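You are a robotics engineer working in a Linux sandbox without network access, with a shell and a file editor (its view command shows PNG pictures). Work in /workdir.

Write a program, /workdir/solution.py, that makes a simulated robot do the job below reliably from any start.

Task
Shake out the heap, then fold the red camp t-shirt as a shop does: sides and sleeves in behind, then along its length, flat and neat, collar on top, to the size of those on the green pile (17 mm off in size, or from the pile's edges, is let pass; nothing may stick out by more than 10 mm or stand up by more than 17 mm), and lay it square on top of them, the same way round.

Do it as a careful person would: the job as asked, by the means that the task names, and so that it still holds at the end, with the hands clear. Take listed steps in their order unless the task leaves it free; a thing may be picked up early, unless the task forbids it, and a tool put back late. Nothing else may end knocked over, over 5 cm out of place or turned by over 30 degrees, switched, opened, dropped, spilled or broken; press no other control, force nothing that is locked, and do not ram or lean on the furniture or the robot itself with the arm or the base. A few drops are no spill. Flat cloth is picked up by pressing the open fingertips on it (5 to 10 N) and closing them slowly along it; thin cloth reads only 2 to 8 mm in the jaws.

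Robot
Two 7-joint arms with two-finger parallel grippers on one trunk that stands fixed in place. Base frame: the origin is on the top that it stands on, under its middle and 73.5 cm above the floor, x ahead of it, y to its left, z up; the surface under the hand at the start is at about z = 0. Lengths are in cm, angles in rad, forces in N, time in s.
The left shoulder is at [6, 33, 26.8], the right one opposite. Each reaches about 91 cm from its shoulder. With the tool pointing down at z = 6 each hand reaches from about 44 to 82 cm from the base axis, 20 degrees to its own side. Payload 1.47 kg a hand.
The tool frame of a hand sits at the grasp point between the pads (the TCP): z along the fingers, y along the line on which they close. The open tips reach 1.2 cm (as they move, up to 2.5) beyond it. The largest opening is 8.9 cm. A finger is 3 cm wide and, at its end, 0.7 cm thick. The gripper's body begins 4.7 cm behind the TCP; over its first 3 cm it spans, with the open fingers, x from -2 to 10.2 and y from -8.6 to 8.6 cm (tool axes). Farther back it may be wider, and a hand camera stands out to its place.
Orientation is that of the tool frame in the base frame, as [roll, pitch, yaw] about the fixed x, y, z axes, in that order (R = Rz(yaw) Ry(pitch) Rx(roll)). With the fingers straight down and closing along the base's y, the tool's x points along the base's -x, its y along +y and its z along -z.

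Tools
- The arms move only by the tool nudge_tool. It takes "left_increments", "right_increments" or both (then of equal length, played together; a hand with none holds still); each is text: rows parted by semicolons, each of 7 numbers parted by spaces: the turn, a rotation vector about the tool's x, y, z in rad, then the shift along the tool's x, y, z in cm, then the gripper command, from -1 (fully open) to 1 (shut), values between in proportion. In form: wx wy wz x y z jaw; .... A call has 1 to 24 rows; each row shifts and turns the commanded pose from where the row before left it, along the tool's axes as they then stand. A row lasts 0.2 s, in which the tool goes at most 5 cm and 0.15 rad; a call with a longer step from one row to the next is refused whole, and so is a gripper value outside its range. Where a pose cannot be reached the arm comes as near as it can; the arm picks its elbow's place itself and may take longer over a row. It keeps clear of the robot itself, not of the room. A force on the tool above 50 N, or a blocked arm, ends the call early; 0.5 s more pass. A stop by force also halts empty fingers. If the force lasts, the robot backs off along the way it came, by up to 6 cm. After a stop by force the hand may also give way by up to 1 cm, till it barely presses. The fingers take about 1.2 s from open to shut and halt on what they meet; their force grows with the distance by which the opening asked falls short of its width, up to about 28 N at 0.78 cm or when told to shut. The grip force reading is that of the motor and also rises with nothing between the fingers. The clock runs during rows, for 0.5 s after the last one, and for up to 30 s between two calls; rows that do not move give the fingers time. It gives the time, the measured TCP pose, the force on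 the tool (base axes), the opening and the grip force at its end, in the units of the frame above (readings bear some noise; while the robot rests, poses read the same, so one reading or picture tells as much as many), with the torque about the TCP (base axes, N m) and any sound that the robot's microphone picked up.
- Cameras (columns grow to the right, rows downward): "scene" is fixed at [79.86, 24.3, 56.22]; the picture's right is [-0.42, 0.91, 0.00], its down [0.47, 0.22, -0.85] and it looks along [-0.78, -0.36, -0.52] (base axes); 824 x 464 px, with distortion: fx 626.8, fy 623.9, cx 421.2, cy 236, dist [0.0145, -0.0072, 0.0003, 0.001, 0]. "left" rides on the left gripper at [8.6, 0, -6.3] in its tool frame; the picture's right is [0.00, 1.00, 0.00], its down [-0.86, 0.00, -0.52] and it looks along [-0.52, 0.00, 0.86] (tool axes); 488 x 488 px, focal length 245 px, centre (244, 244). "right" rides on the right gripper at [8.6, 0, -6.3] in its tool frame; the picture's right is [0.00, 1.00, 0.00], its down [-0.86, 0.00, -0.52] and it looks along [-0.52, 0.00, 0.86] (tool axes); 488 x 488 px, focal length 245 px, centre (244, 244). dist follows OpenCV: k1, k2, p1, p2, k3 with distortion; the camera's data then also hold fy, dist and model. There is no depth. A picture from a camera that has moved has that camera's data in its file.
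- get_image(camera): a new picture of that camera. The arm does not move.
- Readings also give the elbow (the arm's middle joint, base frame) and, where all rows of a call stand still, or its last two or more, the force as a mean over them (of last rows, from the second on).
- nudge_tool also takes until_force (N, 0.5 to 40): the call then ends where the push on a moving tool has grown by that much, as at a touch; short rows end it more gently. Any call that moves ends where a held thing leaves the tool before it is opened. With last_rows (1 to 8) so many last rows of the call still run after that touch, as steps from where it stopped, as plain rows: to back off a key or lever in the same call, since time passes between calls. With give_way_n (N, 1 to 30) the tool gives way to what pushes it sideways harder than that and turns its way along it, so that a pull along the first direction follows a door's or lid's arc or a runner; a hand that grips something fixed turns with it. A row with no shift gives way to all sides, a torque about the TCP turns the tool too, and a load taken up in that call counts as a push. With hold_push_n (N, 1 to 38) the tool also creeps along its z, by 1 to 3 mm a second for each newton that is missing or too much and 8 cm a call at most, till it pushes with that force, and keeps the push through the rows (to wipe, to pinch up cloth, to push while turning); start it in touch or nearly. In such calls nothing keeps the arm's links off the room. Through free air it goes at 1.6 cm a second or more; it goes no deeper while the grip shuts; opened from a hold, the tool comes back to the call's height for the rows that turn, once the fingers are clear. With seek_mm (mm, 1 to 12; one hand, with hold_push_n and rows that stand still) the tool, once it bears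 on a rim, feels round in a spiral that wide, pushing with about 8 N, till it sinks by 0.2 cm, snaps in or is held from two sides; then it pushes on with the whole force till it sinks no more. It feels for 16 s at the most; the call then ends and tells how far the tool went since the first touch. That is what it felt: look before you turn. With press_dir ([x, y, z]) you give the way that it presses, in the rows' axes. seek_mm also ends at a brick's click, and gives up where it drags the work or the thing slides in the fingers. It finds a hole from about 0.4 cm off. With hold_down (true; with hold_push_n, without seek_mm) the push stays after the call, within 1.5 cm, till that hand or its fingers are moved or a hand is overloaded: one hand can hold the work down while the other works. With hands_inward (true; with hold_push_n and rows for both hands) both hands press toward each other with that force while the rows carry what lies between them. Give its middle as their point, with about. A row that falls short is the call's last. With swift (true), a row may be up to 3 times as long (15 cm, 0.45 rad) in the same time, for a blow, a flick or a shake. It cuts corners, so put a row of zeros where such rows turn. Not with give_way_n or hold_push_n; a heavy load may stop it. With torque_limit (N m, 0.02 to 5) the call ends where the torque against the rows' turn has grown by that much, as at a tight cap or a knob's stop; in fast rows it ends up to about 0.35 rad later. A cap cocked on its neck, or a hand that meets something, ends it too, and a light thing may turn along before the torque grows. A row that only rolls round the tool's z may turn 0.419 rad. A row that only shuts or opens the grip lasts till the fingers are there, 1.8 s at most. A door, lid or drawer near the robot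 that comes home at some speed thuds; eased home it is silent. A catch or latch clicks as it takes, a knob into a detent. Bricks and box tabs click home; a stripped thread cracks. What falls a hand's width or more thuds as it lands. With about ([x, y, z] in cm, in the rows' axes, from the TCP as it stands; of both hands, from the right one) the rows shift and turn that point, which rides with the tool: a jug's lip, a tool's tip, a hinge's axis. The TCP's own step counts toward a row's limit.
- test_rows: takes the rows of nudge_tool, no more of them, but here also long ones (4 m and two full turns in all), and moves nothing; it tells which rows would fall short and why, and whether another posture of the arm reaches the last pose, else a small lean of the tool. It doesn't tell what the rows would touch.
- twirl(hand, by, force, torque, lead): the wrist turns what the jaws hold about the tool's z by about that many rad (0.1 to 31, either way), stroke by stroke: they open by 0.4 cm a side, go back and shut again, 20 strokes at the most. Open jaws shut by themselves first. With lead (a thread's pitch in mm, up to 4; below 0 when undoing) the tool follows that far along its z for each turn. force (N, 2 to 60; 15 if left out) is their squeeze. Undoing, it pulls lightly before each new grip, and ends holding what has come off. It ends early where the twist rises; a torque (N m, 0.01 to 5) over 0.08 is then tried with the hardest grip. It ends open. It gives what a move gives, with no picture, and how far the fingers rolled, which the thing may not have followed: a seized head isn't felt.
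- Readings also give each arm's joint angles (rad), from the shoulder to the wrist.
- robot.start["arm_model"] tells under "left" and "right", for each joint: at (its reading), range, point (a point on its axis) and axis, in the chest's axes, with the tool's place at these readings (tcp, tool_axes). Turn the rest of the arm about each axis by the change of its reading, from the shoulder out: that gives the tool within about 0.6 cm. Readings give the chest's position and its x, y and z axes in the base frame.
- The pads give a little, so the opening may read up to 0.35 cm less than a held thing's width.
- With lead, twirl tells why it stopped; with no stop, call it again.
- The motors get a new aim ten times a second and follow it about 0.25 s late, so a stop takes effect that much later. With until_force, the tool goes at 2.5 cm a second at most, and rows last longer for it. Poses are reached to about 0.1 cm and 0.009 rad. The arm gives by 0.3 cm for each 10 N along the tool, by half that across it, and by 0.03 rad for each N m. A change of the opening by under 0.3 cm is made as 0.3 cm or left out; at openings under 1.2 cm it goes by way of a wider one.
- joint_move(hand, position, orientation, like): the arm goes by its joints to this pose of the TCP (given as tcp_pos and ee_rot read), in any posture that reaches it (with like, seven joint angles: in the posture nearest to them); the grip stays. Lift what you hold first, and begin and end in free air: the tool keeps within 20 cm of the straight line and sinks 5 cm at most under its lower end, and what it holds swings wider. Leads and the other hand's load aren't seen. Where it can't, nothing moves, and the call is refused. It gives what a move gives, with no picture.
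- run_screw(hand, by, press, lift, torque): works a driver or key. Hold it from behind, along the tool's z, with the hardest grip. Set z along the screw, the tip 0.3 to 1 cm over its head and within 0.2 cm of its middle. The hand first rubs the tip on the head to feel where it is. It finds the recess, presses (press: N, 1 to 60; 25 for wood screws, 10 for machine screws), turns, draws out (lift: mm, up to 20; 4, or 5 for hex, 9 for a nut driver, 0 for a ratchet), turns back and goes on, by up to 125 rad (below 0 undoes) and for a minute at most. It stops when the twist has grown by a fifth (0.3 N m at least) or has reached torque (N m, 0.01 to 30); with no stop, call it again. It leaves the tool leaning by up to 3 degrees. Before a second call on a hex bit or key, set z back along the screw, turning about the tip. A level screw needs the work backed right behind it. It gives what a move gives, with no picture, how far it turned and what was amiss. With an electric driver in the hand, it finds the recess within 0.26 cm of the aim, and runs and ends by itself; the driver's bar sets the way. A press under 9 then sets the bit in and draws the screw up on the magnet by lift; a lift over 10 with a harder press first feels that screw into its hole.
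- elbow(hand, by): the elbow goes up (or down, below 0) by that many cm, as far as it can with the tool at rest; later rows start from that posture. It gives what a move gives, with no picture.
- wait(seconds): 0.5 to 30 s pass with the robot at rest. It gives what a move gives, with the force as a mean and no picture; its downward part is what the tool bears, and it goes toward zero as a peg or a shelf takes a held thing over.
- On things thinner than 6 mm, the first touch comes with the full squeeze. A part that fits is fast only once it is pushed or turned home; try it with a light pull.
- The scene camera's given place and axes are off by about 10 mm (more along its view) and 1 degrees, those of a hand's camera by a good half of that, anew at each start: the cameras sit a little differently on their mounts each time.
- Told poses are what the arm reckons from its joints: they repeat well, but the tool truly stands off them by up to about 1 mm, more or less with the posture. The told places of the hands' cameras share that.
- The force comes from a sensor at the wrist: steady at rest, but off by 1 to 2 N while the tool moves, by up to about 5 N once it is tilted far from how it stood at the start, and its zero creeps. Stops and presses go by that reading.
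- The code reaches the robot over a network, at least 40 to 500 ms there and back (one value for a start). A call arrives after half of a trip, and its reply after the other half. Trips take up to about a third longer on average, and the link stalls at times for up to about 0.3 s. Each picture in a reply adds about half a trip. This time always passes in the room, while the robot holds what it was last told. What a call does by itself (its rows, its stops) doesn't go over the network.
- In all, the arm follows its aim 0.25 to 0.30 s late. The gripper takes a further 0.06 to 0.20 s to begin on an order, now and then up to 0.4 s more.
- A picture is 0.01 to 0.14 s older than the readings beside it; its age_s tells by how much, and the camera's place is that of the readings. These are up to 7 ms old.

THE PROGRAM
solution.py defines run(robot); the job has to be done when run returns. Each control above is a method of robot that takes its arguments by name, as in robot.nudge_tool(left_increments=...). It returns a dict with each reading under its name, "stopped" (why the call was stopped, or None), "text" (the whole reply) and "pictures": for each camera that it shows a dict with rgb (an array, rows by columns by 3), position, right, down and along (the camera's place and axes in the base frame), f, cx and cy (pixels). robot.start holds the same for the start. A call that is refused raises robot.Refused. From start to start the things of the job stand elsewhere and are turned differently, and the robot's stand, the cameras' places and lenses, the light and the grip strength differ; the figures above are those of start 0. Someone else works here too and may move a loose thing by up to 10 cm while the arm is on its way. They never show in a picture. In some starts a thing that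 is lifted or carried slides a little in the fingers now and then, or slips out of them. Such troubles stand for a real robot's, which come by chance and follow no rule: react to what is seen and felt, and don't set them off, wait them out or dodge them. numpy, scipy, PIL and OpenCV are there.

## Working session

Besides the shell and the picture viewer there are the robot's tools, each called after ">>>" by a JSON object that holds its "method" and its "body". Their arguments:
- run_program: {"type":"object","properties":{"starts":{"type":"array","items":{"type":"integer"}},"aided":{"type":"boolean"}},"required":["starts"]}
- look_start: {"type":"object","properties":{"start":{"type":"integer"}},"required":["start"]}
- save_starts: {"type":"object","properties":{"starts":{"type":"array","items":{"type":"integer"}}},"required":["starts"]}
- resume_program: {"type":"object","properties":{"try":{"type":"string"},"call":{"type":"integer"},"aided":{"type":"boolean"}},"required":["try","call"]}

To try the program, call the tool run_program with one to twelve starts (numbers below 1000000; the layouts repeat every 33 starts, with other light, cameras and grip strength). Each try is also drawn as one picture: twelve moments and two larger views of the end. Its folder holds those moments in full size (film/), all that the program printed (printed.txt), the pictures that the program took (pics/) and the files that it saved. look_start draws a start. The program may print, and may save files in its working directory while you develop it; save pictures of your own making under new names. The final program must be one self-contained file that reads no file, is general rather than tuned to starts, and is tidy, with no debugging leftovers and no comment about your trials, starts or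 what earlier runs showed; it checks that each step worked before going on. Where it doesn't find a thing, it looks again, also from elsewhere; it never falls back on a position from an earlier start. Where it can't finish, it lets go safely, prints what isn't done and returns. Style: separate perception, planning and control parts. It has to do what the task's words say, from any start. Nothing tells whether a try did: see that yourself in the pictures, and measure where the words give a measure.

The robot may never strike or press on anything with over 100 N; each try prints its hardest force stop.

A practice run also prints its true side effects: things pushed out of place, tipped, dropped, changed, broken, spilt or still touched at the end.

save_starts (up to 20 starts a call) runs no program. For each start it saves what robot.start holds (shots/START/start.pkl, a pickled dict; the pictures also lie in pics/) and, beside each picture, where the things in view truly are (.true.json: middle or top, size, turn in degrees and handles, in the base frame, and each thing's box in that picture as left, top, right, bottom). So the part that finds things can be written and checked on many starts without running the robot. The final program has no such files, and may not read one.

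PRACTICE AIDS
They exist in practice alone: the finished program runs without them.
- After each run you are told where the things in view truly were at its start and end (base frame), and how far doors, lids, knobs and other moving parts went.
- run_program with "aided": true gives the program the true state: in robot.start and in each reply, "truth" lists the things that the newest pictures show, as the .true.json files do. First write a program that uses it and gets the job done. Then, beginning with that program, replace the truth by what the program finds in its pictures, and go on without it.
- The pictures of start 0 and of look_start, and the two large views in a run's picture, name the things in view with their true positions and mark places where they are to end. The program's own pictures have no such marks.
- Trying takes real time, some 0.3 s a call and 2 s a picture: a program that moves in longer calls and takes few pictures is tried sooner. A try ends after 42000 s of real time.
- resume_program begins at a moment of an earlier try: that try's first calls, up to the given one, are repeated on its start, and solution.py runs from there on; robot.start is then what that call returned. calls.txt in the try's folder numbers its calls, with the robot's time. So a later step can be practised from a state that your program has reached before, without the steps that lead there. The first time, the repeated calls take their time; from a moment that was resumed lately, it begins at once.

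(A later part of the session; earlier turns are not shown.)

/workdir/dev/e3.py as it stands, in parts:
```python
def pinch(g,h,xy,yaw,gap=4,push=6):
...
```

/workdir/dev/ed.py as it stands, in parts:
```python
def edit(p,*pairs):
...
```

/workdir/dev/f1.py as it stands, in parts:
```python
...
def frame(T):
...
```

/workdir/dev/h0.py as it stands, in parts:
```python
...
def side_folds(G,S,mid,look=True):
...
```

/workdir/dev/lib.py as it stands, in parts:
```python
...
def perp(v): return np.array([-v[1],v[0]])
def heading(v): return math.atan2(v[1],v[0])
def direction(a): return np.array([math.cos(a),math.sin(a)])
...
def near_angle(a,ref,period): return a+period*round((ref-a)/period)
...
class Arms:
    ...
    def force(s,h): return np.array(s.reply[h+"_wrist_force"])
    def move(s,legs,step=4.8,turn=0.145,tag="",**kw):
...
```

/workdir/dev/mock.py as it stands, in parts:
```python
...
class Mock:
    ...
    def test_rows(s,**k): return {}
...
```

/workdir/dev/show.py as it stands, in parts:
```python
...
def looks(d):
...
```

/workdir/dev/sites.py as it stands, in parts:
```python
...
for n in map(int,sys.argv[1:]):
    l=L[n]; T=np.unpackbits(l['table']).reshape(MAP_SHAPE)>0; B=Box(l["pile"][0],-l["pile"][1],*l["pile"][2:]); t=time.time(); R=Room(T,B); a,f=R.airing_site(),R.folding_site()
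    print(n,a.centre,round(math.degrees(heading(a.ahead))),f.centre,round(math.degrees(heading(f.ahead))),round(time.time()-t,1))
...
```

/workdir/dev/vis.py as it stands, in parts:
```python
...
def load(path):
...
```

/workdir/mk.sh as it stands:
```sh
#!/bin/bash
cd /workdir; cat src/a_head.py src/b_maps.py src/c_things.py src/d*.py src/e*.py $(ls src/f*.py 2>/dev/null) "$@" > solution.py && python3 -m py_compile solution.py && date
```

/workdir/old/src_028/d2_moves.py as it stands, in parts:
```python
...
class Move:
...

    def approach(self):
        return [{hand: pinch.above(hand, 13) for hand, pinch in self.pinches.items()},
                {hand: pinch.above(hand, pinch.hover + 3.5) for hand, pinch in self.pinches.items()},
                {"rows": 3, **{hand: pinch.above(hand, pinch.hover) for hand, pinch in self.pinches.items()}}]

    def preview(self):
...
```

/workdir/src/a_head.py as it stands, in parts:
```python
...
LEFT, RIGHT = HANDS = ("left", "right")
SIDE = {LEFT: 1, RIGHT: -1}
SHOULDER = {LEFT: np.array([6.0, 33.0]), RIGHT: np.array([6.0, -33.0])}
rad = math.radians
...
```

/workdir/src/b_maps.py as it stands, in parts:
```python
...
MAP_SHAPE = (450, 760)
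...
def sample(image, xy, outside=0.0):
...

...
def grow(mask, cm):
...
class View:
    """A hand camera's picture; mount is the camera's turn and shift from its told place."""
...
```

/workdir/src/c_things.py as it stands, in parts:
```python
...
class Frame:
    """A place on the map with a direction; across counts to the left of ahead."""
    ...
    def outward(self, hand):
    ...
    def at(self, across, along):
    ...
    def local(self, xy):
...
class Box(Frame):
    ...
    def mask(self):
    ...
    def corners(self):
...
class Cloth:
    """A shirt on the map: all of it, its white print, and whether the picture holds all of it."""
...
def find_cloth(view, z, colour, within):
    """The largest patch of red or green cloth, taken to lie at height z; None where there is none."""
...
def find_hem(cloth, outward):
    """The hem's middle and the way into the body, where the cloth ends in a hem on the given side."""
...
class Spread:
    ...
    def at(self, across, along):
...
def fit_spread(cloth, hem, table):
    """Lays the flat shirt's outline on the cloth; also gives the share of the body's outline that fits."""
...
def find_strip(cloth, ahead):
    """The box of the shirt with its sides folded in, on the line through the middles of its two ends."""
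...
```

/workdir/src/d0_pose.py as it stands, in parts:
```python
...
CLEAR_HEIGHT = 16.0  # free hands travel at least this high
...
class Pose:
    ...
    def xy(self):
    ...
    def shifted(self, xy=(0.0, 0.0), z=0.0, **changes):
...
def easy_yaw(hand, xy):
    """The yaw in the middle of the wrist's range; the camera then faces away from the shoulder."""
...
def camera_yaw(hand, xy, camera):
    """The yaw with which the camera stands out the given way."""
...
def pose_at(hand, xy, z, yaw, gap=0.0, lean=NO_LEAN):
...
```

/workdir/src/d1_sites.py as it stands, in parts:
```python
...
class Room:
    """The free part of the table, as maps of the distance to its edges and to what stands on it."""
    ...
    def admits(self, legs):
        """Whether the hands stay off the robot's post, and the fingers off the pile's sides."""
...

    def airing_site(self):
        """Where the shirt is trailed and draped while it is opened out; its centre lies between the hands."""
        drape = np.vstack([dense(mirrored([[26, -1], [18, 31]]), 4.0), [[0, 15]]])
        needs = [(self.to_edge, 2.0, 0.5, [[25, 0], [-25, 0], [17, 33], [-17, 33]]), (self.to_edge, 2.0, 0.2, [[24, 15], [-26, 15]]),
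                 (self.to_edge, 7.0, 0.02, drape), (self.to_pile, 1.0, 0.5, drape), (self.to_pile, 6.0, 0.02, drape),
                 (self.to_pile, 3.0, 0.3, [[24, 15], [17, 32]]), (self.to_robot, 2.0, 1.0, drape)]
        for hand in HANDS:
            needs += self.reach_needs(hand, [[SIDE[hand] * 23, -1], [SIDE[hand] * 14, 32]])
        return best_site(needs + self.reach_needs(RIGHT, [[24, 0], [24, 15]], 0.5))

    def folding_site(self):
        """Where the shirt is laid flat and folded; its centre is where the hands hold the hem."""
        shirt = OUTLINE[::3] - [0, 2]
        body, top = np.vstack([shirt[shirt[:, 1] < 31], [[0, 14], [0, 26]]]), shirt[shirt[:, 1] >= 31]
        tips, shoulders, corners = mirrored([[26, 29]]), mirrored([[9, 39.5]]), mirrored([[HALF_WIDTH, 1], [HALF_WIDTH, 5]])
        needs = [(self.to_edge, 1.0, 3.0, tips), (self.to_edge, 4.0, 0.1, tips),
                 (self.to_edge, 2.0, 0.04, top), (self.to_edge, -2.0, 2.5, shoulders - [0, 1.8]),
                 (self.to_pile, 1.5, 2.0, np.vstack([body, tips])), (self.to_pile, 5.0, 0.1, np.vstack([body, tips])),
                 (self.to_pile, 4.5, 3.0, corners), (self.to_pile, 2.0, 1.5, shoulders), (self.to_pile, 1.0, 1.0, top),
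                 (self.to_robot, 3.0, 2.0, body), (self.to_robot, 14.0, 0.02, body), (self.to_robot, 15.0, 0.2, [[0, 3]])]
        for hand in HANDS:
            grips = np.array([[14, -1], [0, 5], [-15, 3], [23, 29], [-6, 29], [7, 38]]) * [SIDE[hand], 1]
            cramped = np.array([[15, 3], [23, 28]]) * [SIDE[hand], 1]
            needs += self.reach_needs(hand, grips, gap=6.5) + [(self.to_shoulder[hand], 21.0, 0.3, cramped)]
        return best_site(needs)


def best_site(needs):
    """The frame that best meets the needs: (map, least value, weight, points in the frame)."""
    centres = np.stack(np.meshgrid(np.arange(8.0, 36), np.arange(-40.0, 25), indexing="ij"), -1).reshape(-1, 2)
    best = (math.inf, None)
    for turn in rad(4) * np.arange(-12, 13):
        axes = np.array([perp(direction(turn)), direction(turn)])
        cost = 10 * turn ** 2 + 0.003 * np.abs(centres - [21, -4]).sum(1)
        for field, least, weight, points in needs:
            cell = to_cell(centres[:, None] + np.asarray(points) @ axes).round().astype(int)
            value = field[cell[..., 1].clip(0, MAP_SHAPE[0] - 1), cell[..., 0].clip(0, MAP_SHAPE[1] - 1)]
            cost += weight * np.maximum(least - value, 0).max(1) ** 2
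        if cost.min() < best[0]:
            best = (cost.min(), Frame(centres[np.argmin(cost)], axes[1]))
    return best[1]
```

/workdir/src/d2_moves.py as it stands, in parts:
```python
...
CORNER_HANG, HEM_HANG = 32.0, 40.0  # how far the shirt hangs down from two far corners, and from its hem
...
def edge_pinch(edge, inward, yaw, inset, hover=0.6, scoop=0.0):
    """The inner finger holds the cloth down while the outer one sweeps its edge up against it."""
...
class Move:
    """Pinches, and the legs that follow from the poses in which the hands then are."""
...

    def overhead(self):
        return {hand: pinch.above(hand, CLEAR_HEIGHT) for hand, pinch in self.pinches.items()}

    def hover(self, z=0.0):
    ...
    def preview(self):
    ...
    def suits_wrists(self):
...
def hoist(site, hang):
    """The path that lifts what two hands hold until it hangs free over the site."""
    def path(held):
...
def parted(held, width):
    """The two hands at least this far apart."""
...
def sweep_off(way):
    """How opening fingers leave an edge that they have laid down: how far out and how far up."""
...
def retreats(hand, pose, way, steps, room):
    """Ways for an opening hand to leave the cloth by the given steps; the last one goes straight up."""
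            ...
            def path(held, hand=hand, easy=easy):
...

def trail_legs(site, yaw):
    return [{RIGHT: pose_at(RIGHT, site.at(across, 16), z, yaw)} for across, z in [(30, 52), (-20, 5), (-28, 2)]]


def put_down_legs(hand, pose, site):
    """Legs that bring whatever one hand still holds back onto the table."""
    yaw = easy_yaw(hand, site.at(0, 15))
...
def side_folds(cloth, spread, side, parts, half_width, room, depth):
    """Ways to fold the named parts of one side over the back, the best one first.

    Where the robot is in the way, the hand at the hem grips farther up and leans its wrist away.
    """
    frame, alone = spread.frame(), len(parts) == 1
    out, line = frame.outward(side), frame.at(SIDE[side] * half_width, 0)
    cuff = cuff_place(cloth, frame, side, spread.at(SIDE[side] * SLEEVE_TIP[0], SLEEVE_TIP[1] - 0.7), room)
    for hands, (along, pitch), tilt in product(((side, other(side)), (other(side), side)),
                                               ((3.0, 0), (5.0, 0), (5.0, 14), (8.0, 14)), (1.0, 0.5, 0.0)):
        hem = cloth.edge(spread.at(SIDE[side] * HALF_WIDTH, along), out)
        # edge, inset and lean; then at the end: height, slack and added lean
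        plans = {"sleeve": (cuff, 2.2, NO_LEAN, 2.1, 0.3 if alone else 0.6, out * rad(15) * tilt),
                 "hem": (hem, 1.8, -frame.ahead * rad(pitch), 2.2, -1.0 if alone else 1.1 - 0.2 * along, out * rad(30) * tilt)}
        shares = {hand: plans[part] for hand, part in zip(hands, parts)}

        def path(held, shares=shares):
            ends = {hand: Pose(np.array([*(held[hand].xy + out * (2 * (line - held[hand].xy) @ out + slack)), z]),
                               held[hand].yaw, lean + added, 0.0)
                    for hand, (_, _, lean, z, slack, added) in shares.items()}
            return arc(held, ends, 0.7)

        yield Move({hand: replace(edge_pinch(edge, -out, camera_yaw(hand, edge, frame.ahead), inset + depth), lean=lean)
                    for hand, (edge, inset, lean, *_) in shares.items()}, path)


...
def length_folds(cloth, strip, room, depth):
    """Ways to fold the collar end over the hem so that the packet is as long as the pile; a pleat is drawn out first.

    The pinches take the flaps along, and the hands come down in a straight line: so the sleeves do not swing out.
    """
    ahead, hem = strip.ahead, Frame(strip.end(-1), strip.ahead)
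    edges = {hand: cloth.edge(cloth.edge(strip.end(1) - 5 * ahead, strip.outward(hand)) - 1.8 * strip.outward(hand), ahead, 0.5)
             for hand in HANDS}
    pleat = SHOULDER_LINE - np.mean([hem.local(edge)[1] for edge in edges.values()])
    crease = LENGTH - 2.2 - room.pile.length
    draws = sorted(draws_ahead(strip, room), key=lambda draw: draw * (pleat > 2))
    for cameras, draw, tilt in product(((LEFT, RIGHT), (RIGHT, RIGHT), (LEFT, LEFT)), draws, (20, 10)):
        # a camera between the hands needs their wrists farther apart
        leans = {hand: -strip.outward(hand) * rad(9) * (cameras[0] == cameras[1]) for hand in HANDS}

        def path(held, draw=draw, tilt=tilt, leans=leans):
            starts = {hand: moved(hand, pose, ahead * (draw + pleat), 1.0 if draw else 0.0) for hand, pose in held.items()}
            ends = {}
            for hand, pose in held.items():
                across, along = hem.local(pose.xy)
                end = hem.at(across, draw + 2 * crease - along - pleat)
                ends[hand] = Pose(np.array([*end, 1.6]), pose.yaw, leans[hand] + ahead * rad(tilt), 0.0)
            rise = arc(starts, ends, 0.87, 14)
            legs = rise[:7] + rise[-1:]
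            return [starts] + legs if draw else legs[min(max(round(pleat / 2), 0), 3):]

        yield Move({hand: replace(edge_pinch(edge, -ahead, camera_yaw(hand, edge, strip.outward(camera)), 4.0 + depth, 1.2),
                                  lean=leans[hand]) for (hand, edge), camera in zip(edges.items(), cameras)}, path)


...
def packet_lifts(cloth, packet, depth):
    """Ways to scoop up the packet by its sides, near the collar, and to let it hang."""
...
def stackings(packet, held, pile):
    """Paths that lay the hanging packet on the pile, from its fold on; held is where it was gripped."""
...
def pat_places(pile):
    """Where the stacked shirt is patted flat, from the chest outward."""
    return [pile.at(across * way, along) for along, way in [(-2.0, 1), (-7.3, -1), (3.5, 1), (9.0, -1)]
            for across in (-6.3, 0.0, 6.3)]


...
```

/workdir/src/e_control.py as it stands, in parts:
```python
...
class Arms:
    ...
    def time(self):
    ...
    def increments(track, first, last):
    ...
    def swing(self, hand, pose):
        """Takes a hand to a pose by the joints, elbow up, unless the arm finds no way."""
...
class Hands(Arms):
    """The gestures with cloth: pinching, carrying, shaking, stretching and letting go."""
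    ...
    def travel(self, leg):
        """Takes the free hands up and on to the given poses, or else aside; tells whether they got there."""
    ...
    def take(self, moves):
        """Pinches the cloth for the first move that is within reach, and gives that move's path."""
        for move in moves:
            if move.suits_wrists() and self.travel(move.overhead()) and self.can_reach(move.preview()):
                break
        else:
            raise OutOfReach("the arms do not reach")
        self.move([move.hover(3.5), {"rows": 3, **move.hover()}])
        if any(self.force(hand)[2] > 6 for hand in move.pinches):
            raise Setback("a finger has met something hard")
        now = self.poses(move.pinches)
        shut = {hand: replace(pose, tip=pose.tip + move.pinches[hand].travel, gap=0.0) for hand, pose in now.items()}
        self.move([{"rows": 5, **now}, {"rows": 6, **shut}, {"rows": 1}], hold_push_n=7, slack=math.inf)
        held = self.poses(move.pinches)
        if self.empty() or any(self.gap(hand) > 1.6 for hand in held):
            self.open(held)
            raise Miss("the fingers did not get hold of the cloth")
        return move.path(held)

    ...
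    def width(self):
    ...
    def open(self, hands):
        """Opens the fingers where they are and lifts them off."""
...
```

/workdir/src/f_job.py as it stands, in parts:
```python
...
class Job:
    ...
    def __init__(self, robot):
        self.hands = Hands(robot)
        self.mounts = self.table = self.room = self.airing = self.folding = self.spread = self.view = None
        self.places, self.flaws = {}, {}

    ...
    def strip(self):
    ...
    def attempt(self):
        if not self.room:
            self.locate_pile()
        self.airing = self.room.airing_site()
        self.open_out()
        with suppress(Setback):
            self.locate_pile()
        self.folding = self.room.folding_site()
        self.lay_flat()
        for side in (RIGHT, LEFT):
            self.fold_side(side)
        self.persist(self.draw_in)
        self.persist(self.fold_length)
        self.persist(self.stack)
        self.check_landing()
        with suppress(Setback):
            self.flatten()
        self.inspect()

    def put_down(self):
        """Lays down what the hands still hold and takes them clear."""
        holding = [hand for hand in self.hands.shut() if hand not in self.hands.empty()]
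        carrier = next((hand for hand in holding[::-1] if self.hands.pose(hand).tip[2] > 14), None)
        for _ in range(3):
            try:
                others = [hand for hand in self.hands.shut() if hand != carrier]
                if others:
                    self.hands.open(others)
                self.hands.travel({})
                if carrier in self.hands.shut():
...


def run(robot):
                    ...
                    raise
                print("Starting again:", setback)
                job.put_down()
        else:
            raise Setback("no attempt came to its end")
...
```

View /workdir/dev/m.png

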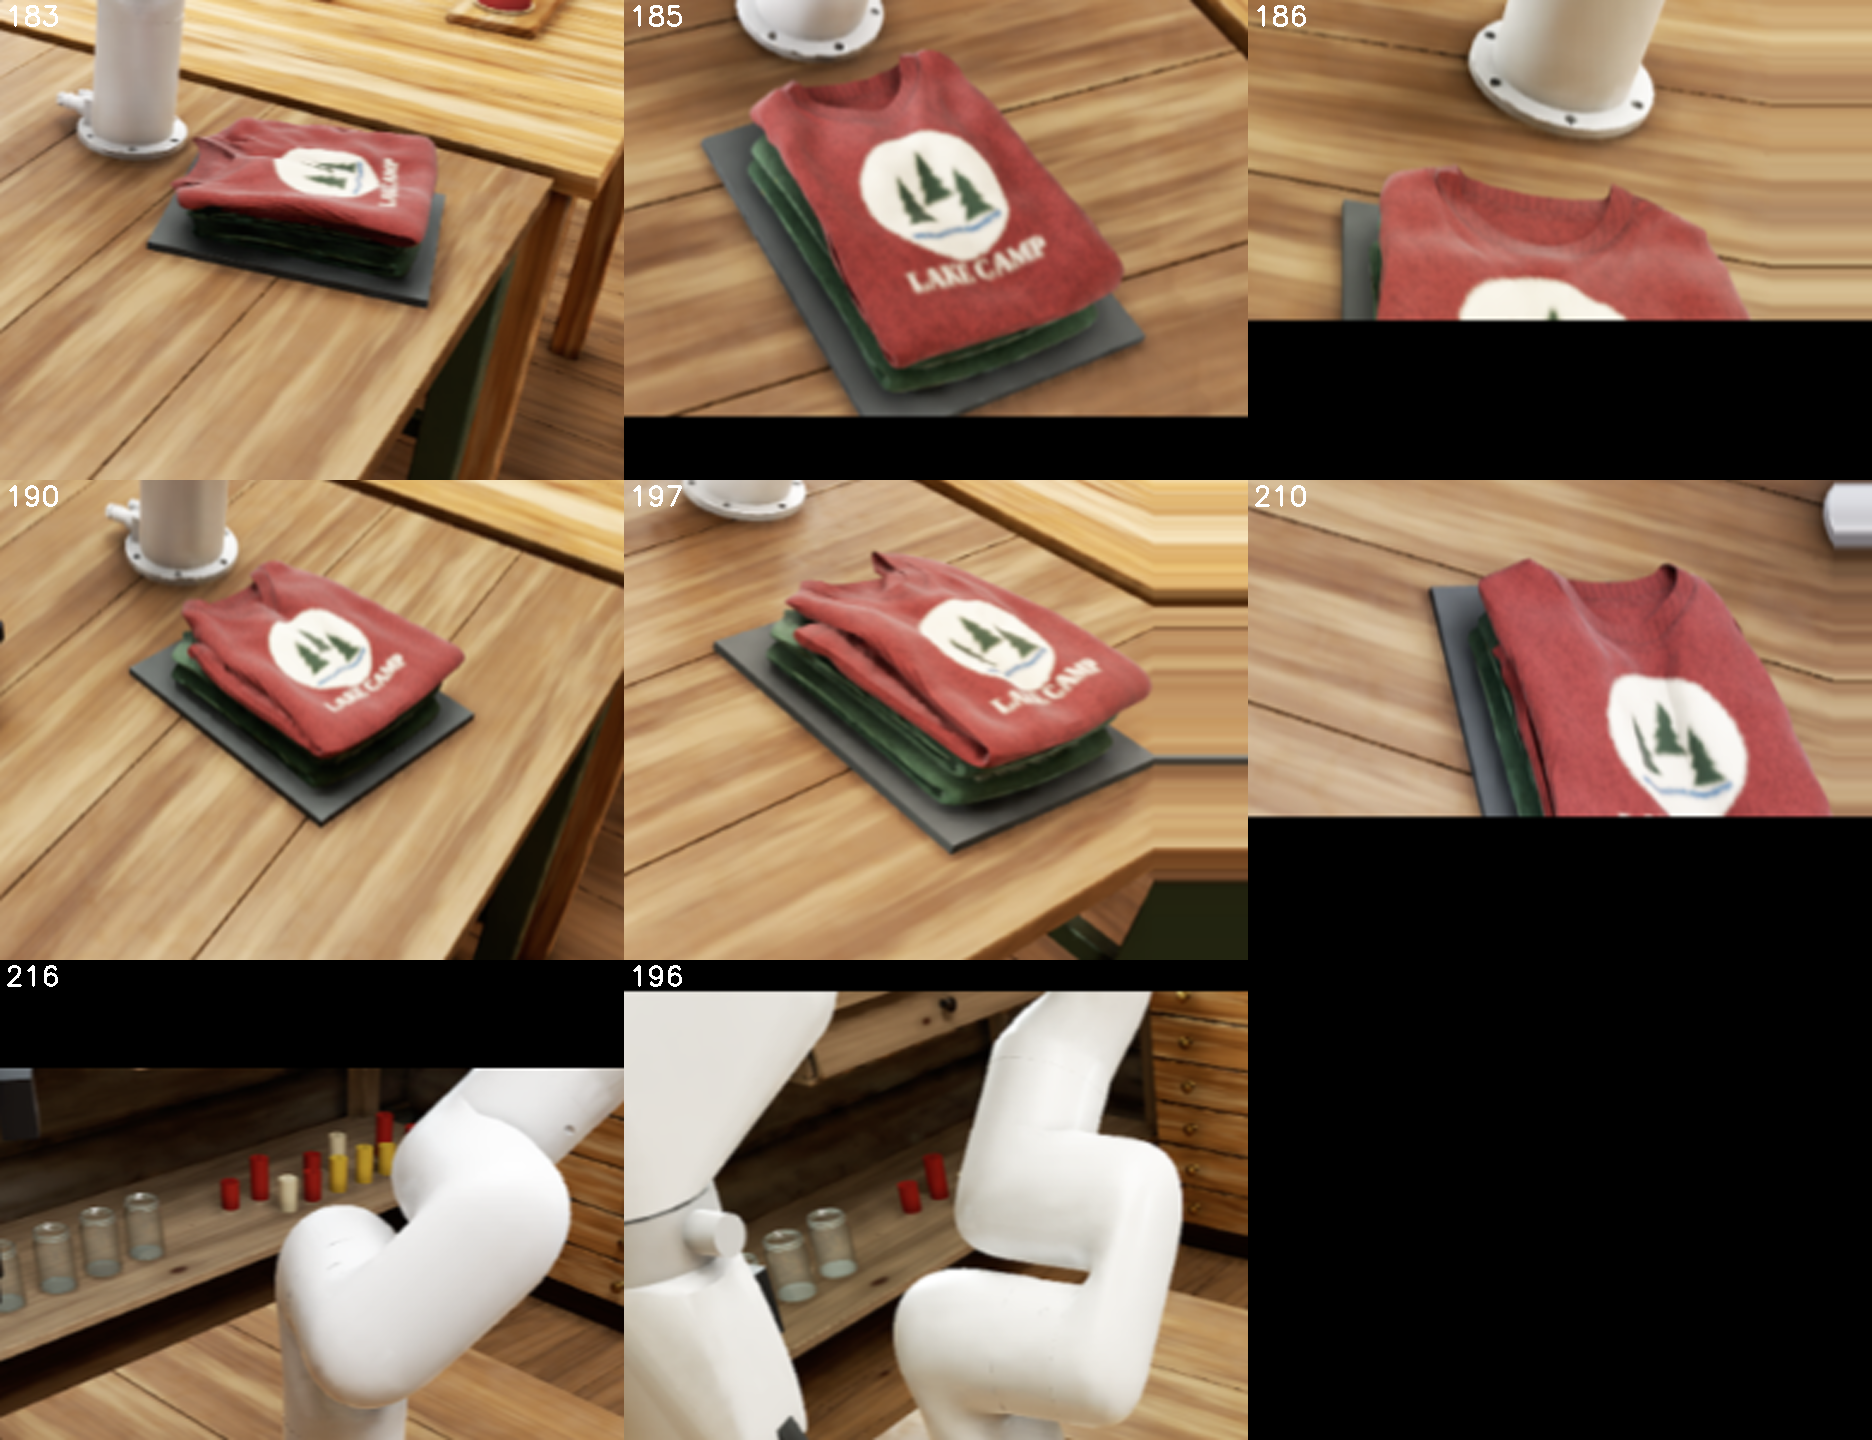

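```bash
cd /workdir; cat dev/probe.py | cut -c1-260; python3 - <<'E'
import sys; sys.path.insert(0,'/workdir/dev'); from ed import edit
edit('src/d2_moves.py',
("""def trail_legs(site, yaw):
    return [{RIGHT: pose_at(RIGHT, site.at(across, 16), z, yaw)} for across, z in [(30, 52), (-20, 5), (-28, 2)]]
""","""def trail_legs(site, yaw):
    \"\"\"Legs that trail the hanging shirt across the site and end clear of the arm's base.\"\"\"
    swerve = max(range(12), key=lambda more: min(np.linalg.norm(site.at(-28, 16 + more) - SHOULDER[RIGHT]), 16.0))
    return [{RIGHT: pose_at(RIGHT, site.at(across, 16 + share * swerve), z, yaw)}
            for across, share, z in [(30, 0.0, 52), (-20, 0.85, 5), (-28, 1.0, 2)]]
"""),
("""        yield Move({hand: replace(edge_pinch(edge, -out, camera_yaw(hand, edge, frame.ahead), inset + depth), lean=lean)
                    for hand, (edge, inset, lean, *_) in shares.items()}, path)
""","""        move = Move({hand: replace(edge_pinch(edge, -out, camera_yaw(hand, edge, frame.ahead), inset + depth), lean=lean)
                     for hand, (edge, inset, lean, *_) in shares.items()}, path)
        if all(pose.lean @ out < rad(10) for pose in move.hover().values()):  # or the outer finger passes over the edge
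            yield move
"""),
("""    for cameras, draw, tilt in product(((LEFT, RIGHT), (RIGHT, RIGHT), (LEFT, LEFT)), draws, (20, 10)):
        # a camera between the hands needs their wrists farther apart
        leans = {hand: -strip.outward(hand) * rad(9) * (cameras[0] == cameras[1]) for hand in HANDS}
""","""    # the sides to which the cameras stand out, and how far the wrists lean apart
    stances = [((LEFT, RIGHT), 0), ((LEFT, RIGHT), 5), ((RIGHT, RIGHT), 9), ((LEFT, LEFT), 9)]
    for (cameras, apart), draw, tilt in product(stances, draws, (20, 10)):
        leans = {hand: -strip.outward(hand) * rad(apart) for hand in HANDS}
"""),
("""            ends = {}
            for hand, pose in held.items():
                across, along = hem.local(pose.xy)
                end = hem.at(across, draw + 2 * crease - along - pleat)
""","""            ends, astray = {}, hem.local((held[LEFT].xy + held[RIGHT].xy) / 2)[0]
            for hand, pose in held.items():
                across, along = hem.local(pose.xy)
                end = hem.at(across - astray, draw + 2 * crease - along - pleat)
"""),
("""    return [pile.at(across * way, along) for along, way in [(-2.0, 1), (-7.3, -1), (3.5, 1), (9.0, -1)]
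            for across in (-6.3, 0.0, 6.3)]
""","""    rows = [(along, (-6.3, 0.0, 6.3)) for along in (-2.0, -7.3, 3.5, 9.0)]
    rows += [(along, (-6.8, -2.8, 2.8, 6.8)) for along in (0.7, -4.6)]
    return [pile.at(across * (-1) ** i, along) for i, (along, row) in enumerate(rows) for across in row]
"""),
("""Where the stacked shirt is patted flat, from the chest outward.""","""Where the stacked shirt is patted flat: from the chest outward, and once more where the sleeves lie."""))
edit('src/d1_sites.py',
("def airing_site(self):","def airing_site(self, failed):"),("def folding_site(self):","def folding_site(self, failed):"),
("[[24, 0], [24, 15]], 0.5))","[[24, 0], [24, 15]], 0.5), failed)"),("return best_site(needs)\n","return best_site(needs, failed)\n"),
('''def best_site(needs):
    """The frame that best meets the needs: (map, least value, weight, points in the frame)."""
''','''def best_site(needs, failed):
    """The frame that best meets the needs: (map, least value, weight, points in the frame).

    Frames like those at which the work has failed count as a little worse.
    """
'''),
("""        if cost.min() < best[0]:
""","""        for site in failed:
            unlike = ((centres - site.centre) ** 2).sum(1) / 8 + ((turn - heading(site.ahead)) / 0.1) ** 2
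            cost += (0.15 * cost + 0.01) * np.exp(-unlike)
        if cost.min() < best[0]:
"""))
edit('src/f_job.py',
("self.places, self.flaws = {}, {}","self.places, self.flaws, self.failed_sites = {}, {}, []"),
("self.airing = self.room.airing_site()","self.airing, self.folding = self.room.airing_site(self.failed_sites), None"),
("self.room.folding_site()","self.room.folding_site(self.failed_sites)"),
("""    def put_down(self):
""","""    def abandon(self):
        if self.airing:
            self.failed_sites.append(self.folding or self.airing)
        self.put_down()

    def put_down(self):
"""),
("""                print("Starting again:", setback)
                job.put_down()
""","""                print("Starting again:", setback)
                job.abandon()
"""))
E
sed -i 's/R.airing_site(),R.folding_site()/R.airing_site([]),R.folding_site([])/' dev/sites.py; ./mk.sh
```

```text
import time as _tm, zlib, base64, pickle as _pk
def flat_cloth(F,pts):
    m=np.zeros(MAP_SHAPE,np.uint8); cv2.fillPoly(m,[to_cell(np.array([F.at(*p) for p in pts])).round().astype(np.int32)],1); return Cloth(m>0,m>9,True)
def run(robot):
    A=Hands(robot); f=open("log.txt","w"); t0=_tm.time()
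    def P(*a): print(*a,f"[{_tm.time()-t0:.0f}s]",file=f,flush=True)
    job=KEYS.get(round(robot.start["left_tcp_pos"][0],1))
    A.move([{h:A.pose(h).shifted(gap=0.5) for h in HANDS},{"rows":4}],slack=99); A.asked={h:0.5 for h in HANDS}
    def why(legs):
        track=A.track([{h:l[h] for h in HANDS if h in l} for l in legs],200.,1.6); r=robot.test_rows(**A.increments(track,0,24))
        return [k[0]+v[v.find("("):][:60] for k,v in r.items() if "fall short" in k]
    for n in job:
        l=_pk.loads(zlib.decompress(base64.b64decode(LAY)))[n]
        T=np.unpackbits(np.frombuffer(l[0],np.uint8)).reshape(MAP_SHAPE)>0; room=Room(T,Box(np.array(l[1]),np.array(l[2]),18.9,22.9)); F0=room.folding_site()
        def first(name,moves):
            found=None; notes=[]
            for i,m in enumerate(moves):
                if not room.admits(m.preview()): notes.append(f"{i}:admit"); continue
                if not m.suits_wrists(): notes.append(f"{i}:wrist"); continue
                if not A.travel(m.overhead()): notes.append(f"{i}:travel"); continue
                r=why(m.preview())
                if not r: found=i; break
                notes.append(f"{i}:{r}")
            P("  ",name,"option",found,"|",*notes[-3:]); return m
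        for dx in (0,-1.5):
            P("layout",n,F0.centre,round(math.degrees(heading(F0.ahead))),dx)
            F=Frame(F0.at(0,dx),F0.ahead)
            for ry in (-90,-270):
                held={h:pose_at(h,F.at(SIDE[h]*14,22),49,heading(F.ahead)+rad(90 if h==LEFT else ry),0.5) for h in HANDS}
                ok=A.travel(held); legs=lay_legs(F,held,28.8,HEM_HANG); P("   lay",ry,ok,why(legs),room.admits(legs))
            c=flat_cloth(F,OUTLINE-[0,2]); S=Spread(F.at(0,-2),np.array([perp(F.ahead),F.ahead]))
            first("sleeves",sleeve_pulls(flat_cloth(F,np.clip(OUTLINE,[-21.5,-9],[21.5,99])-[0,2]),S,room,0.0))
            for side in (RIGHT,LEFT): first(side,side_folds(c,S,side,("sleeve","hem"),9.15,room,0.0))
            c=flat_cloth(F,mirrored([[9.3,-2],[9.3,38.5],[4.5,40]])); c=replace(c,mask=c.mask&grow(T,1.5)); st=find_strip(c,F.ahead); o=overhang(st,room)
            P("   overhang",round(o,1),draws_ahead(st,room))
            if o>1.5:
                m=first("pleat",strip_pleats(c,st,room,0.0)); legs=m.preview(); d=(legs[3][LEFT].xy-legs[2][LEFT].xy)@F.ahead
                c=flat_cloth(F,mirrored([[9.3,-2+d],[9.3,38.5-o-2.5],[4.5,40-o-2.5]])); st=find_strip(c,F.ahead); P("   drawn",round(d,1))
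            m=first("length",length_folds(c,st,room,0.0)); legs=m.preview(); end=(legs[-1][LEFT].xy+legs[-1][RIGHT].xy)/2
            pk=Box(end+F.ahead*(11.4-4.0),F.ahead,18.9,22.9); P("   packet",pk.centre.round(),"edge",sample(room.to_edge,pk.corners()).min().round(1))
            first("scoop",packet_lifts(Cloth(pk.mask(),None,True),pk,0.0))
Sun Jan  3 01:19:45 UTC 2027
```

```bash
cd /workdir/dev; cat > mkp3.py <<'E'
import sys,zlib,base64; sys.path.insert(0,'/workdir/dev')
from sh import *
cases=[]
for s,n,kind in [(202,195,'length'),(202,346,'length'),(177,144,'side'),(177,374,'side'),(210,202,'side'),(169,49,'air'),(202,22,'air'),(196,22,'air')]:
    d=f'/workdir/runs/045_start{s}'; N=pickle.load(open(d+'/rec.pkl','rb'))[0]['notes']; table=np.unpackbits(N['table'])[:np.prod(MAP_SHAPE)].reshape(MAP_SHAPE).astype(bool)
    f,r,t=min(looks(d),key=lambda x:abs(x[1]['n']-n)); c=find_cloth(View(r['cam'],load(f),N['mounts'][r['cam']]),0.6,'red',grow(table,6))
    F=N['folding'] if kind!='air' else N['airing']
    cases.append((f'{s}#{n}',kind,bytes(N['table']),np.packbits(c.mask).tobytes(),[N['pile'][k].tolist() for k in('centre','ahead')],[F[k].tolist() for k in('centre','ahead')]))
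open('/tmp/p3data.py','w').write('CASES=%r\n'%base64.b64encode(zlib.compress(pickle.dumps(cases))))
E
python3 mkp3.py; cat > probe3.py <<'E'
import time as _tm, zlib, base64, pickle as _pk
def run(robot):
    A=Hands(robot); f=open("log.txt","w"); t0=_tm.time()
    def P(*a): print(*a,f"[{_tm.time()-t0:.0f}s]",file=f,flush=True)
    A.move([{h:A.pose(h).shifted(gap=2) for h in HANDS},{"rows":4}],slack=99); A.asked={h:2 for h in HANDS}
    def why(legs):
        track=A.track([{h:l[h] for h in HANDS if h in l} for l in legs],200.,1.6); r=robot.test_rows(**A.increments(track,0,24))
        return [k[0]+v[v.find("("):][:70] for k,v in r.items() if "fall short" in k]
    un=lambda b:np.unpackbits(np.frombuffer(b,np.uint8)).reshape(MAP_SHAPE)>0
    for name,kind,T,m,pile,F in _pk.loads(zlib.decompress(base64.b64decode(CASES))):
        T=un(T); c=Cloth(un(m),None,True); room=Room(T,Box(*np.array(pile),18.6,22.6)); F=Frame(*np.array(F)); P(name,kind)
        def first(name,moves):
            found=m=None; notes=[]
            for i,m in enumerate(moves):
                if not room.admits(m.preview()): notes.append(f"{i}:admit"); continue
                if not m.suits_wrists(): notes.append(f"{i}:wrist"); continue
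                if not A.travel(m.overhead()): notes.append(f"{i}:travel"); continue
                r=why(m.preview())
                if not r: found=i; break
                notes.append(f"{i}:{r}")
            P("  ",name,"option",found,m and {h:(p.xy.round(1),np.degrees(p.lean).round()) for h,p in m.pinches.items()},"|",*notes[-3:]); return m
        if kind=="length":
            st=find_strip(c,F.ahead); m=first("length",length_folds(c,st,room,0.0)); legs=m.preview(); end=(legs[-1][LEFT].xy+legs[-1][RIGHT].xy)/2
            pk=Box(end+st.ahead*(11.4-4.0),st.ahead,18.9,22.9); P("   packet",pk.centre.round(),"edge",sample(room.to_edge,pk.corners()).min().round(1))
            m=first("scoop",packet_lifts(Cloth(pk.mask(),None,True),pk,0.0)); legs=m.preview()
            A.move([{h:replace(p,gap=2) for h,p in legs[-1].items()}],slack=99)
            P("   stack",[not why(l) for l in stackings(pk,legs[1],room.pile)])
        if kind=="side":
            S,_=fit_spread(c,find_hem(c,-F.ahead) or Frame(F.at(0,-2),F.ahead),T)
            for parts in (("sleeve","hem"),("hem",),("sleeve",)): first(parts,side_folds(c,S,RIGHT,parts,9.0,room,0.0))
        if kind=="air":
            for k in (0,1):
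                yaw=near_angle(heading(perp(F.ahead)),easy_yaw(RIGHT,F.at(0,14))+k*1.6,math.pi)
                ok=A.travel({RIGHT:pose_at(RIGHT,F.at(8,15),56,yaw,2.0)}); legs=trail_legs(F,yaw); e=legs[-1][RIGHT]
                P("   trail",ok,round(yaw,1),e.xy.round(1),sample(room.to_edge,e.xy[None]).round(1),why(legs),why(legs+retreats(RIGHT,e,F.outward(RIGHT),sweep_off(2.0),room)[0]),
                  why(legs+[{RIGHT:l[RIGHT]} for l in hoist(F,CORNER_HANG)({RIGHT:e,LEFT:pose_at(LEFT,F.at(14,15),0,1.5)})]))
E
cd /workdir; ./mk.sh /tmp/p3data.py dev/probe3.py
```

```text
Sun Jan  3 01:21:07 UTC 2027
```

>>> {"method": "run_program", "body": {"starts": [1], "aided": true}}

```text
start 1: the program ran to its end; ended at 70 s after 109 calls; force stops 0; side effects: none; picture: runs/046_start1/film.png
truly, at the start (base frame, cm): red camp t-shirt middle [49.4, -4.7, 2.9], its own corners (two of the hem, then the upper outer ends) [[43.9, -2.6, 0.1], [50.2, -2.2, 0.1], [57.0, -0.2, 0.2], [43.0, -8.7, 0.1]], the middle of its top edge [55.3, -4.4, 1.7], 20% lying open; folded green t-shirt middle [51.8, 41.4, 4.0], turned 102.0 degrees; folded green t-shirt middle [51.9, 40.5, 1.9], turned 99.0 degrees; shirt board middle [52.2, 41.2, 0.5], turned 100.0 degrees
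truly, at the end (base frame, cm): red camp t-shirt middle [49.4, -4.7, 2.9], its own corners (two of the hem, then the upper outer ends) [[43.9, -2.6, 0.1], [50.2, -2.2, 0.1], [57.0, -0.2, 0.2], [43.0, -8.7, 0.1]], the middle of its top edge [55.3, -4.4, 1.7], 20% lying open; folded green t-shirt middle [51.8, 41.4, 4.0], turned 102.0 degrees; folded green t-shirt middle [51.9, 40.5, 1.9], turned 99.0 degrees; shirt board middle [52.2, 41.2, 0.5], turned 100.0 degrees
```

```bash
cd /workdir; cat runs/046_start1/log.txt
```

```text
202#195 length [2s]
   length option 36 {'left': (array([48. , -8.9]), array([-7., -6.])), 'right': (array([ 38.2, -17.3]), array([7., 6.]))} | 33:wrist 34:wrist 35:wrist [9s]
   packet [28.  3.] edge 13.4 [9s]
   scoop option 0 {'left': (array([31.8, 11.3]), array([-16., -15.])), 'right': (array([19.2, -0.3]), array([16., 15.]))} | [15s]
   stack [True, True, True, True, True, True, True, True, True, True, True, True] [18s]
202#346 length [18s]
   length option None {'left': (array([47.8, -8.7]), array([-7., -6.])), 'right': (array([ 38.4, -17.5]), array([7., 6.]))} | 45:travel 46:travel 47:travel [25s]
   packet [33. -4.] edge 5.0 [25s]
   scoop option 0 {'left': (array([37.3,  4.7]), array([-16., -15.])), 'right': (array([24.8, -7. ]), array([16., 15.]))} | [29s]
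   stack [True, True, True, True, True, True, True, True, True, True, True, True] [32s]
177#144 side [32s]
   ('sleeve', 'hem') option None None | [32s]
   ('hem',) option 0 {'right': (array([ 19.6, -43.2]), array([-0., -0.]))} | [38s]
   ('sleeve',) option 0 {'right': (array([ 48.3, -44.8]), array([0., 0.]))} | [40s]
177#374 side [40s]
   ('sleeve', 'hem') option None None | [41s]
   ('hem',) option 0 {'right': (array([ 20.3, -41.1]), array([-0., -0.]))} | [43s]
   ('sleeve',) option 0 {'right': (array([ 49.6, -46.5]), array([0., 0.]))} | [46s]
210#202 side [46s]
   ('sleeve', 'hem') option None None | [46s]
   ('hem',) option 0 {'right': (array([ 17.9, -42.7]), array([-0., -0.]))} | [49s]
   ('sleeve',) option 0 {'right': (array([ 46.3, -45.4]), array([0., 0.]))} | [51s]
169#49 air [51s]
   trail True -2.1 [ 21.1 -32.1] [5.1] [] [] [] [54s]
   trail True 1.0 [ 21.1 -32.1] [5.1] ["r(row 2: the arm would meet the robot's body; short by 3.6 cm and 0.035"] ["r(row 2: the arm would meet the robot's body; short by 3.6 cm and 0.035"] ["r(row 2: the arm would meet the robot's body; short by 3.6 cm and 0.035"] [62s]
202#22 air [62s]
   trail True -2.1 [ 21.9 -30.5] [5.7] [] [] [] [67s]
   trail True -2.1 [ 21.9 -30.5] [5.7] [] [] [] [67s]
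196#22 air [67s]
   trail True -1.2 [ 40.  -26.1] [5.6] [] [] [] [69s]
   trail True -1.2 [ 40.  -26.1] [5.6] [] [] [] [70s]
```

```bash
cd /workdir; cat > dev/probe4.py <<'E'
def run(robot):
    A=Hands(robot); f=open("log.txt","w")
    def P(*a): print(*a,file=f,flush=True)
    A.move([{h:A.pose(h).shifted(gap=2) for h in HANDS},{"rows":4}],slack=99); A.asked={h:2 for h in HANDS}
    def why(legs):
        track=A.track([{h:l[h] for h in HANDS if h in l} for l in legs],200.,1.6); r=robot.test_rows(**A.increments(track,0,24))
        return [k[0]+v[v.find("("):][:70] for k,v in r.items() if "fall short" in k]
    for c,turn in (((43,-13),-48),((46,-12),-30),((50,-5),0),((62,-8),0),((52,-22),10)):
        F=Frame(np.array(c,float),direction(rad(turn)))
        for apart in (0,5,9,13):
            pose=lambda w,z:{h:pose_at(h,F.at(SIDE[h]*w/2,0),z,camera_yaw(h,F.at(SIDE[h]*7,0),F.outward(h)),2.0,-F.outward(h)*rad(apart)) for h in HANDS}
            ok=A.travel(pose(22,16))
            P(c,turn,apart,ok,[(w,z) for w in (16,14,13,12,11,10) for z in (16,0.3) if why([pose(22,z),pose(w,z)])][:3],why([pose(10,16)]))
E
./mk.sh dev/probe4.py
```

```text
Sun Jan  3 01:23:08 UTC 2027
```

>>> {"method": "run_program", "body": {"starts": [1], "aided": true}}

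```text
start 1: the program ran to its end; ended at 59 s after 281 calls; force stops 0; side effects: none; picture: runs/047_start1/film.png
truly, at the start (base frame, cm): red camp t-shirt middle [49.4, -4.7, 2.9], its own corners (two of the hem, then the upper outer ends) [[43.9, -2.6, 0.1], [50.2, -2.2, 0.1], [57.0, -0.2, 0.2], [43.0, -8.7, 0.1]], the middle of its top edge [55.3, -4.4, 1.7], 20% lying open; folded green t-shirt middle [51.8, 41.4, 4.0], turned 102.0 degrees; folded green t-shirt middle [51.9, 40.5, 1.9], turned 99.0 degrees; shirt board middle [52.2, 41.2, 0.5], turned 100.0 degrees
truly, at the end (base frame, cm): red camp t-shirt middle [49.4, -4.7, 2.9], its own corners (two of the hem, then the upper outer ends) [[43.9, -2.6, 0.1], [50.2, -2.2, 0.1], [57.0, -0.2, 0.2], [43.0, -8.7, 0.1]], the middle of its top edge [55.3, -4.4, 1.7], 20% lying open; model cabin leaflet middle [47.6, -31.0, -19.2], turned 90.0 degrees
```

```bash
cd /workdir; cat runs/047_start1/log.txt
```

```text
(43, -13) -48 0 True [] []
(43, -13) -48 5 True [] []
(43, -13) -48 9 True [] []
(43, -13) -48 13 True [] []
(46, -12) -30 0 True [] []
(46, -12) -30 5 True [] []
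(46, -12) -30 9 True [] []
(46, -12) -30 13 True [] []
(50, -5) 0 0 True [] []
(50, -5) 0 5 True [] []
(50, -5) 0 9 True [] []
(50, -5) 0 13 True [] []
(62, -8) 0 0 True [] []
(62, -8) 0 5 True [] []
(62, -8) 0 9 True [] []
(62, -8) 0 13 True [] []
(52, -22) 10 0 True [] []
(52, -22) 10 5 True [] []
(52, -22) 10 9 True [] []
(52, -22) 10 13 True [] []
```

```bash
cd /workdir; cat > dev/probe4.py <<'E'
def run(robot):
    A=Hands(robot); f=open("log.txt","w")
    def P(*a): print(*a,file=f,flush=True)
    A.move([{h:A.pose(h).shifted(gap=2) for h in HANDS},{"rows":4}],slack=99); A.asked={h:2 for h in HANDS}
    for c,turn in (((43,-13),-48),((46,-12),-30),((50,-5),0),((52,-22),10)):
        F=Frame(np.array(c,float),direction(rad(turn)))
        for apart in (0,5,9):
            pose=lambda w,z:{h:pose_at(h,F.at(SIDE[h]*w/2,0),z,camera_yaw(h,F.at(SIDE[h]*7,0),F.outward(h)),2.0,-F.outward(h)*rad(apart)) for h in HANDS}
            res=[]
            for w in (16,13,11):
                A.travel(pose(22,16)); 
                for h,p in pose(w,16).items(): A.swing(h,p)
                res.append((w,round(A.width(),1)))
            A.travel(pose(22,16)); rows=[]
            for w in (15,13,12,11):
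                try: A.move([pose(w,16)],step=0.7,slack=99,until_force=5)
                except Setback as s: rows.append(str(s))
                rows.append((w,round(A.width(),1),round(np.linalg.norm(A.force(LEFT)),1)))
            P(c,turn,apart,"joint",res,"rows",rows)
E
./mk.sh dev/probe4.py
```

```text
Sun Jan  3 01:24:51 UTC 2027
```

>>> {"method": "run_program", "body": {"starts": [1], "aided": true}}

```text
start 1: the program ran to its end; ended at 244 s after 215 calls; force stops 0; side effects: none; picture: runs/048_start1/film.png
truly, at the start (base frame, cm): red camp t-shirt middle [49.4, -4.7, 2.9], its own corners (two of the hem, then the upper outer ends) [[43.9, -2.6, 0.1], [50.2, -2.2, 0.1], [57.0, -0.2, 0.2], [43.0, -8.7, 0.1]], the middle of its top edge [55.3, -4.4, 1.7], 20% lying open; folded green t-shirt middle [51.8, 41.4, 4.0], turned 102.0 degrees; folded green t-shirt middle [51.9, 40.5, 1.9], turned 99.0 degrees; shirt board middle [52.2, 41.2, 0.5], turned 100.0 degrees
truly, at the end (base frame, cm): red camp t-shirt middle [49.4, -4.7, 2.9], its own corners (two of the hem, then the upper outer ends) [[43.9, -2.6, 0.1], [50.2, -2.2, 0.1], [57.0, -0.2, 0.2], [43.0, -8.7, 0.1]], the middle of its top edge [55.3, -4.4, 1.7], 20% lying open; model cabin leaflet middle [47.6, -31.0, -19.2], turned 90.0 degrees
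```

```bash
cd /workdir; cat runs/048_start1/log.txt | sed 's/np.float64//g'
```

```text
(43, -13) -48 0 joint [(16, 16.0), (13, 13.0), (11, 16.5)] rows [(15, 14.8, (0.4)), (13, 13.1, (0.2)), (12, 11.9, (0.4)), (11, 11.1, (0.1))]
(43, -13) -48 5 joint [(16, 15.9), (13, 13.0), (11, 11.0)] rows [(15, 14.9, (0.4)), (13, 13.1, (0.1)), (12, 12.0, (0.4)), (11, 11.0, (0.3))]
(43, -13) -48 9 joint [(16, 16.0), (13, 13.1), (11, 11.0)] rows [(15, 14.9, (0.3)), (13, 13.1, (0.3)), (12, 12.0, (0.4)), (11, 11.0, (0.1))]
(46, -12) -30 0 joint [(16, 16.0), (13, 12.9), (11, 16.5)] rows [(15, 14.9, (0.4)), (13, 13.0, (0.5)), (12, 12.0, (0.4)), (11, 10.9, (0.9))]
(46, -12) -30 5 joint [(16, 16.0), (13, 13.0), (11, 11.0)] rows [(15, 14.9, (0.2)), (13, 13.0, (0.2)), (12, 12.1, (0.4)), (11, 11.0, (0.5))]
(46, -12) -30 9 joint [(16, 15.9), (13, 13.0), (11, 11.0)] rows [(15, 15.0, (0.2)), (13, 13.1, (0.1)), (12, 12.1, (0.2)), (11, 10.9, (0.2))]
(50, -5) 0 0 joint [(16, 16.0), (13, 12.9), (11, 16.5)] rows [(15, 15.2, (0.3)), (13, 13.0, (0.4)), (12, 12.0, (0.4)), (11, 11.0, (0.6))]
(50, -5) 0 5 joint [(16, 16.0), (13, 13.1), (11, 11.1)] rows [(15, 15.1, (0.0)), (13, 13.0, (0.2)), (12, 12.1, (0.1)), (11, 10.9, (0.9))]
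(50, -5) 0 9 joint [(16, 16.0), (13, 13.0), (11, 11.0)] rows [(15, 15.0, (0.1)), (13, 13.0, (0.5)), (12, 12.1, (0.2)), (11, 11.0, (0.4))]
(52, -22) 10 0 joint [(16, 15.9), (13, 13.0), (11, 16.6)] rows [(15, 15.1, (0.2)), (13, 13.0, (0.1)), (12, 12.0, (0.2)), (11, 11.0, (0.6))]
(52, -22) 10 5 joint [(16, 16.1), (13, 13.1), (11, 11.1)] rows [(15, 15.0, (0.6)), (13, 13.1, (0.4)), (12, 11.9, (0.4)), (11, 11.1, (0.3))]
(52, -22) 10 9 joint [(16, 16.0), (13, 13.0), (11, 10.9)] rows [(15, 15.1, (0.3)), (13, 13.1, (0.3)), (12, 12.0, (0.3)), (11, 10.9, (0.6))]
```

```bash
cd /workdir; python3 - <<'E'
import sys; sys.path.insert(0,'/workdir/dev'); from ed import edit
edit('src/d2_moves.py',
("""    def overhead(self):
        return {hand: pinch.above(hand, CLEAR_HEIGHT) for hand, pinch in self.pinches.items()}
""","""    def approach(self):
        \"\"\"Legs to above the pinches; hands that end close together come in from the sides.\"\"\"
        above = {hand: pinch.above(hand, CLEAR_HEIGHT) for hand, pinch in self.pinches.items()}
        return [parted(above, 20.0), above] if len(above) == 2 else [above]
"""))
edit('src/e_control.py',("self.travel(move.overhead())","all(map(self.travel, move.approach()))"))
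edit('dev/probe3.py',("A.travel(m.overhead())","all(map(A.travel,m.approach()))"))
edit('dev/probe.py',("A.travel(m.overhead())","all(map(A.travel,m.approach()))"),("folding_site()","folding_site([])"))
E
./mk.sh /tmp/p3data.py dev/probe3.py
```

```text
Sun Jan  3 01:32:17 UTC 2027
```

>>> {"method": "run_program", "body": {"starts": [1], "aided": true}}

```text
start 1: the program ran to its end; ended at 97 s after 135 calls; force stops 0; side effects: none; picture: runs/049_start1/film.png
truly, at the start (base frame, cm): red camp t-shirt middle [49.4, -4.7, 2.9], its own corners (two of the hem, then the upper outer ends) [[43.9, -2.6, 0.1], [50.2, -2.2, 0.1], [57.0, -0.2, 0.2], [43.0, -8.7, 0.1]], the middle of its top edge [55.3, -4.4, 1.7], 20% lying open; folded green t-shirt middle [51.8, 41.4, 4.0], turned 102.0 degrees; folded green t-shirt middle [51.9, 40.5, 1.9], turned 99.0 degrees; shirt board middle [52.2, 41.2, 0.5], turned 100.0 degrees
truly, at the end (base frame, cm): red camp t-shirt middle [49.4, -4.7, 2.9], its own corners (two of the hem, then the upper outer ends) [[43.9, -2.6, 0.1], [50.2, -2.2, 0.1], [57.0, -0.2, 0.2], [43.0, -8.7, 0.1]], the middle of its top edge [55.3, -4.4, 1.7], 20% lying open; folded green t-shirt middle [51.8, 41.4, 4.0], turned 102.0 degrees; folded green t-shirt middle [51.9, 40.5, 1.9], turned 99.0 degrees; shirt board middle [52.2, 41.2, 0.5], turned 100.0 degrees
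```

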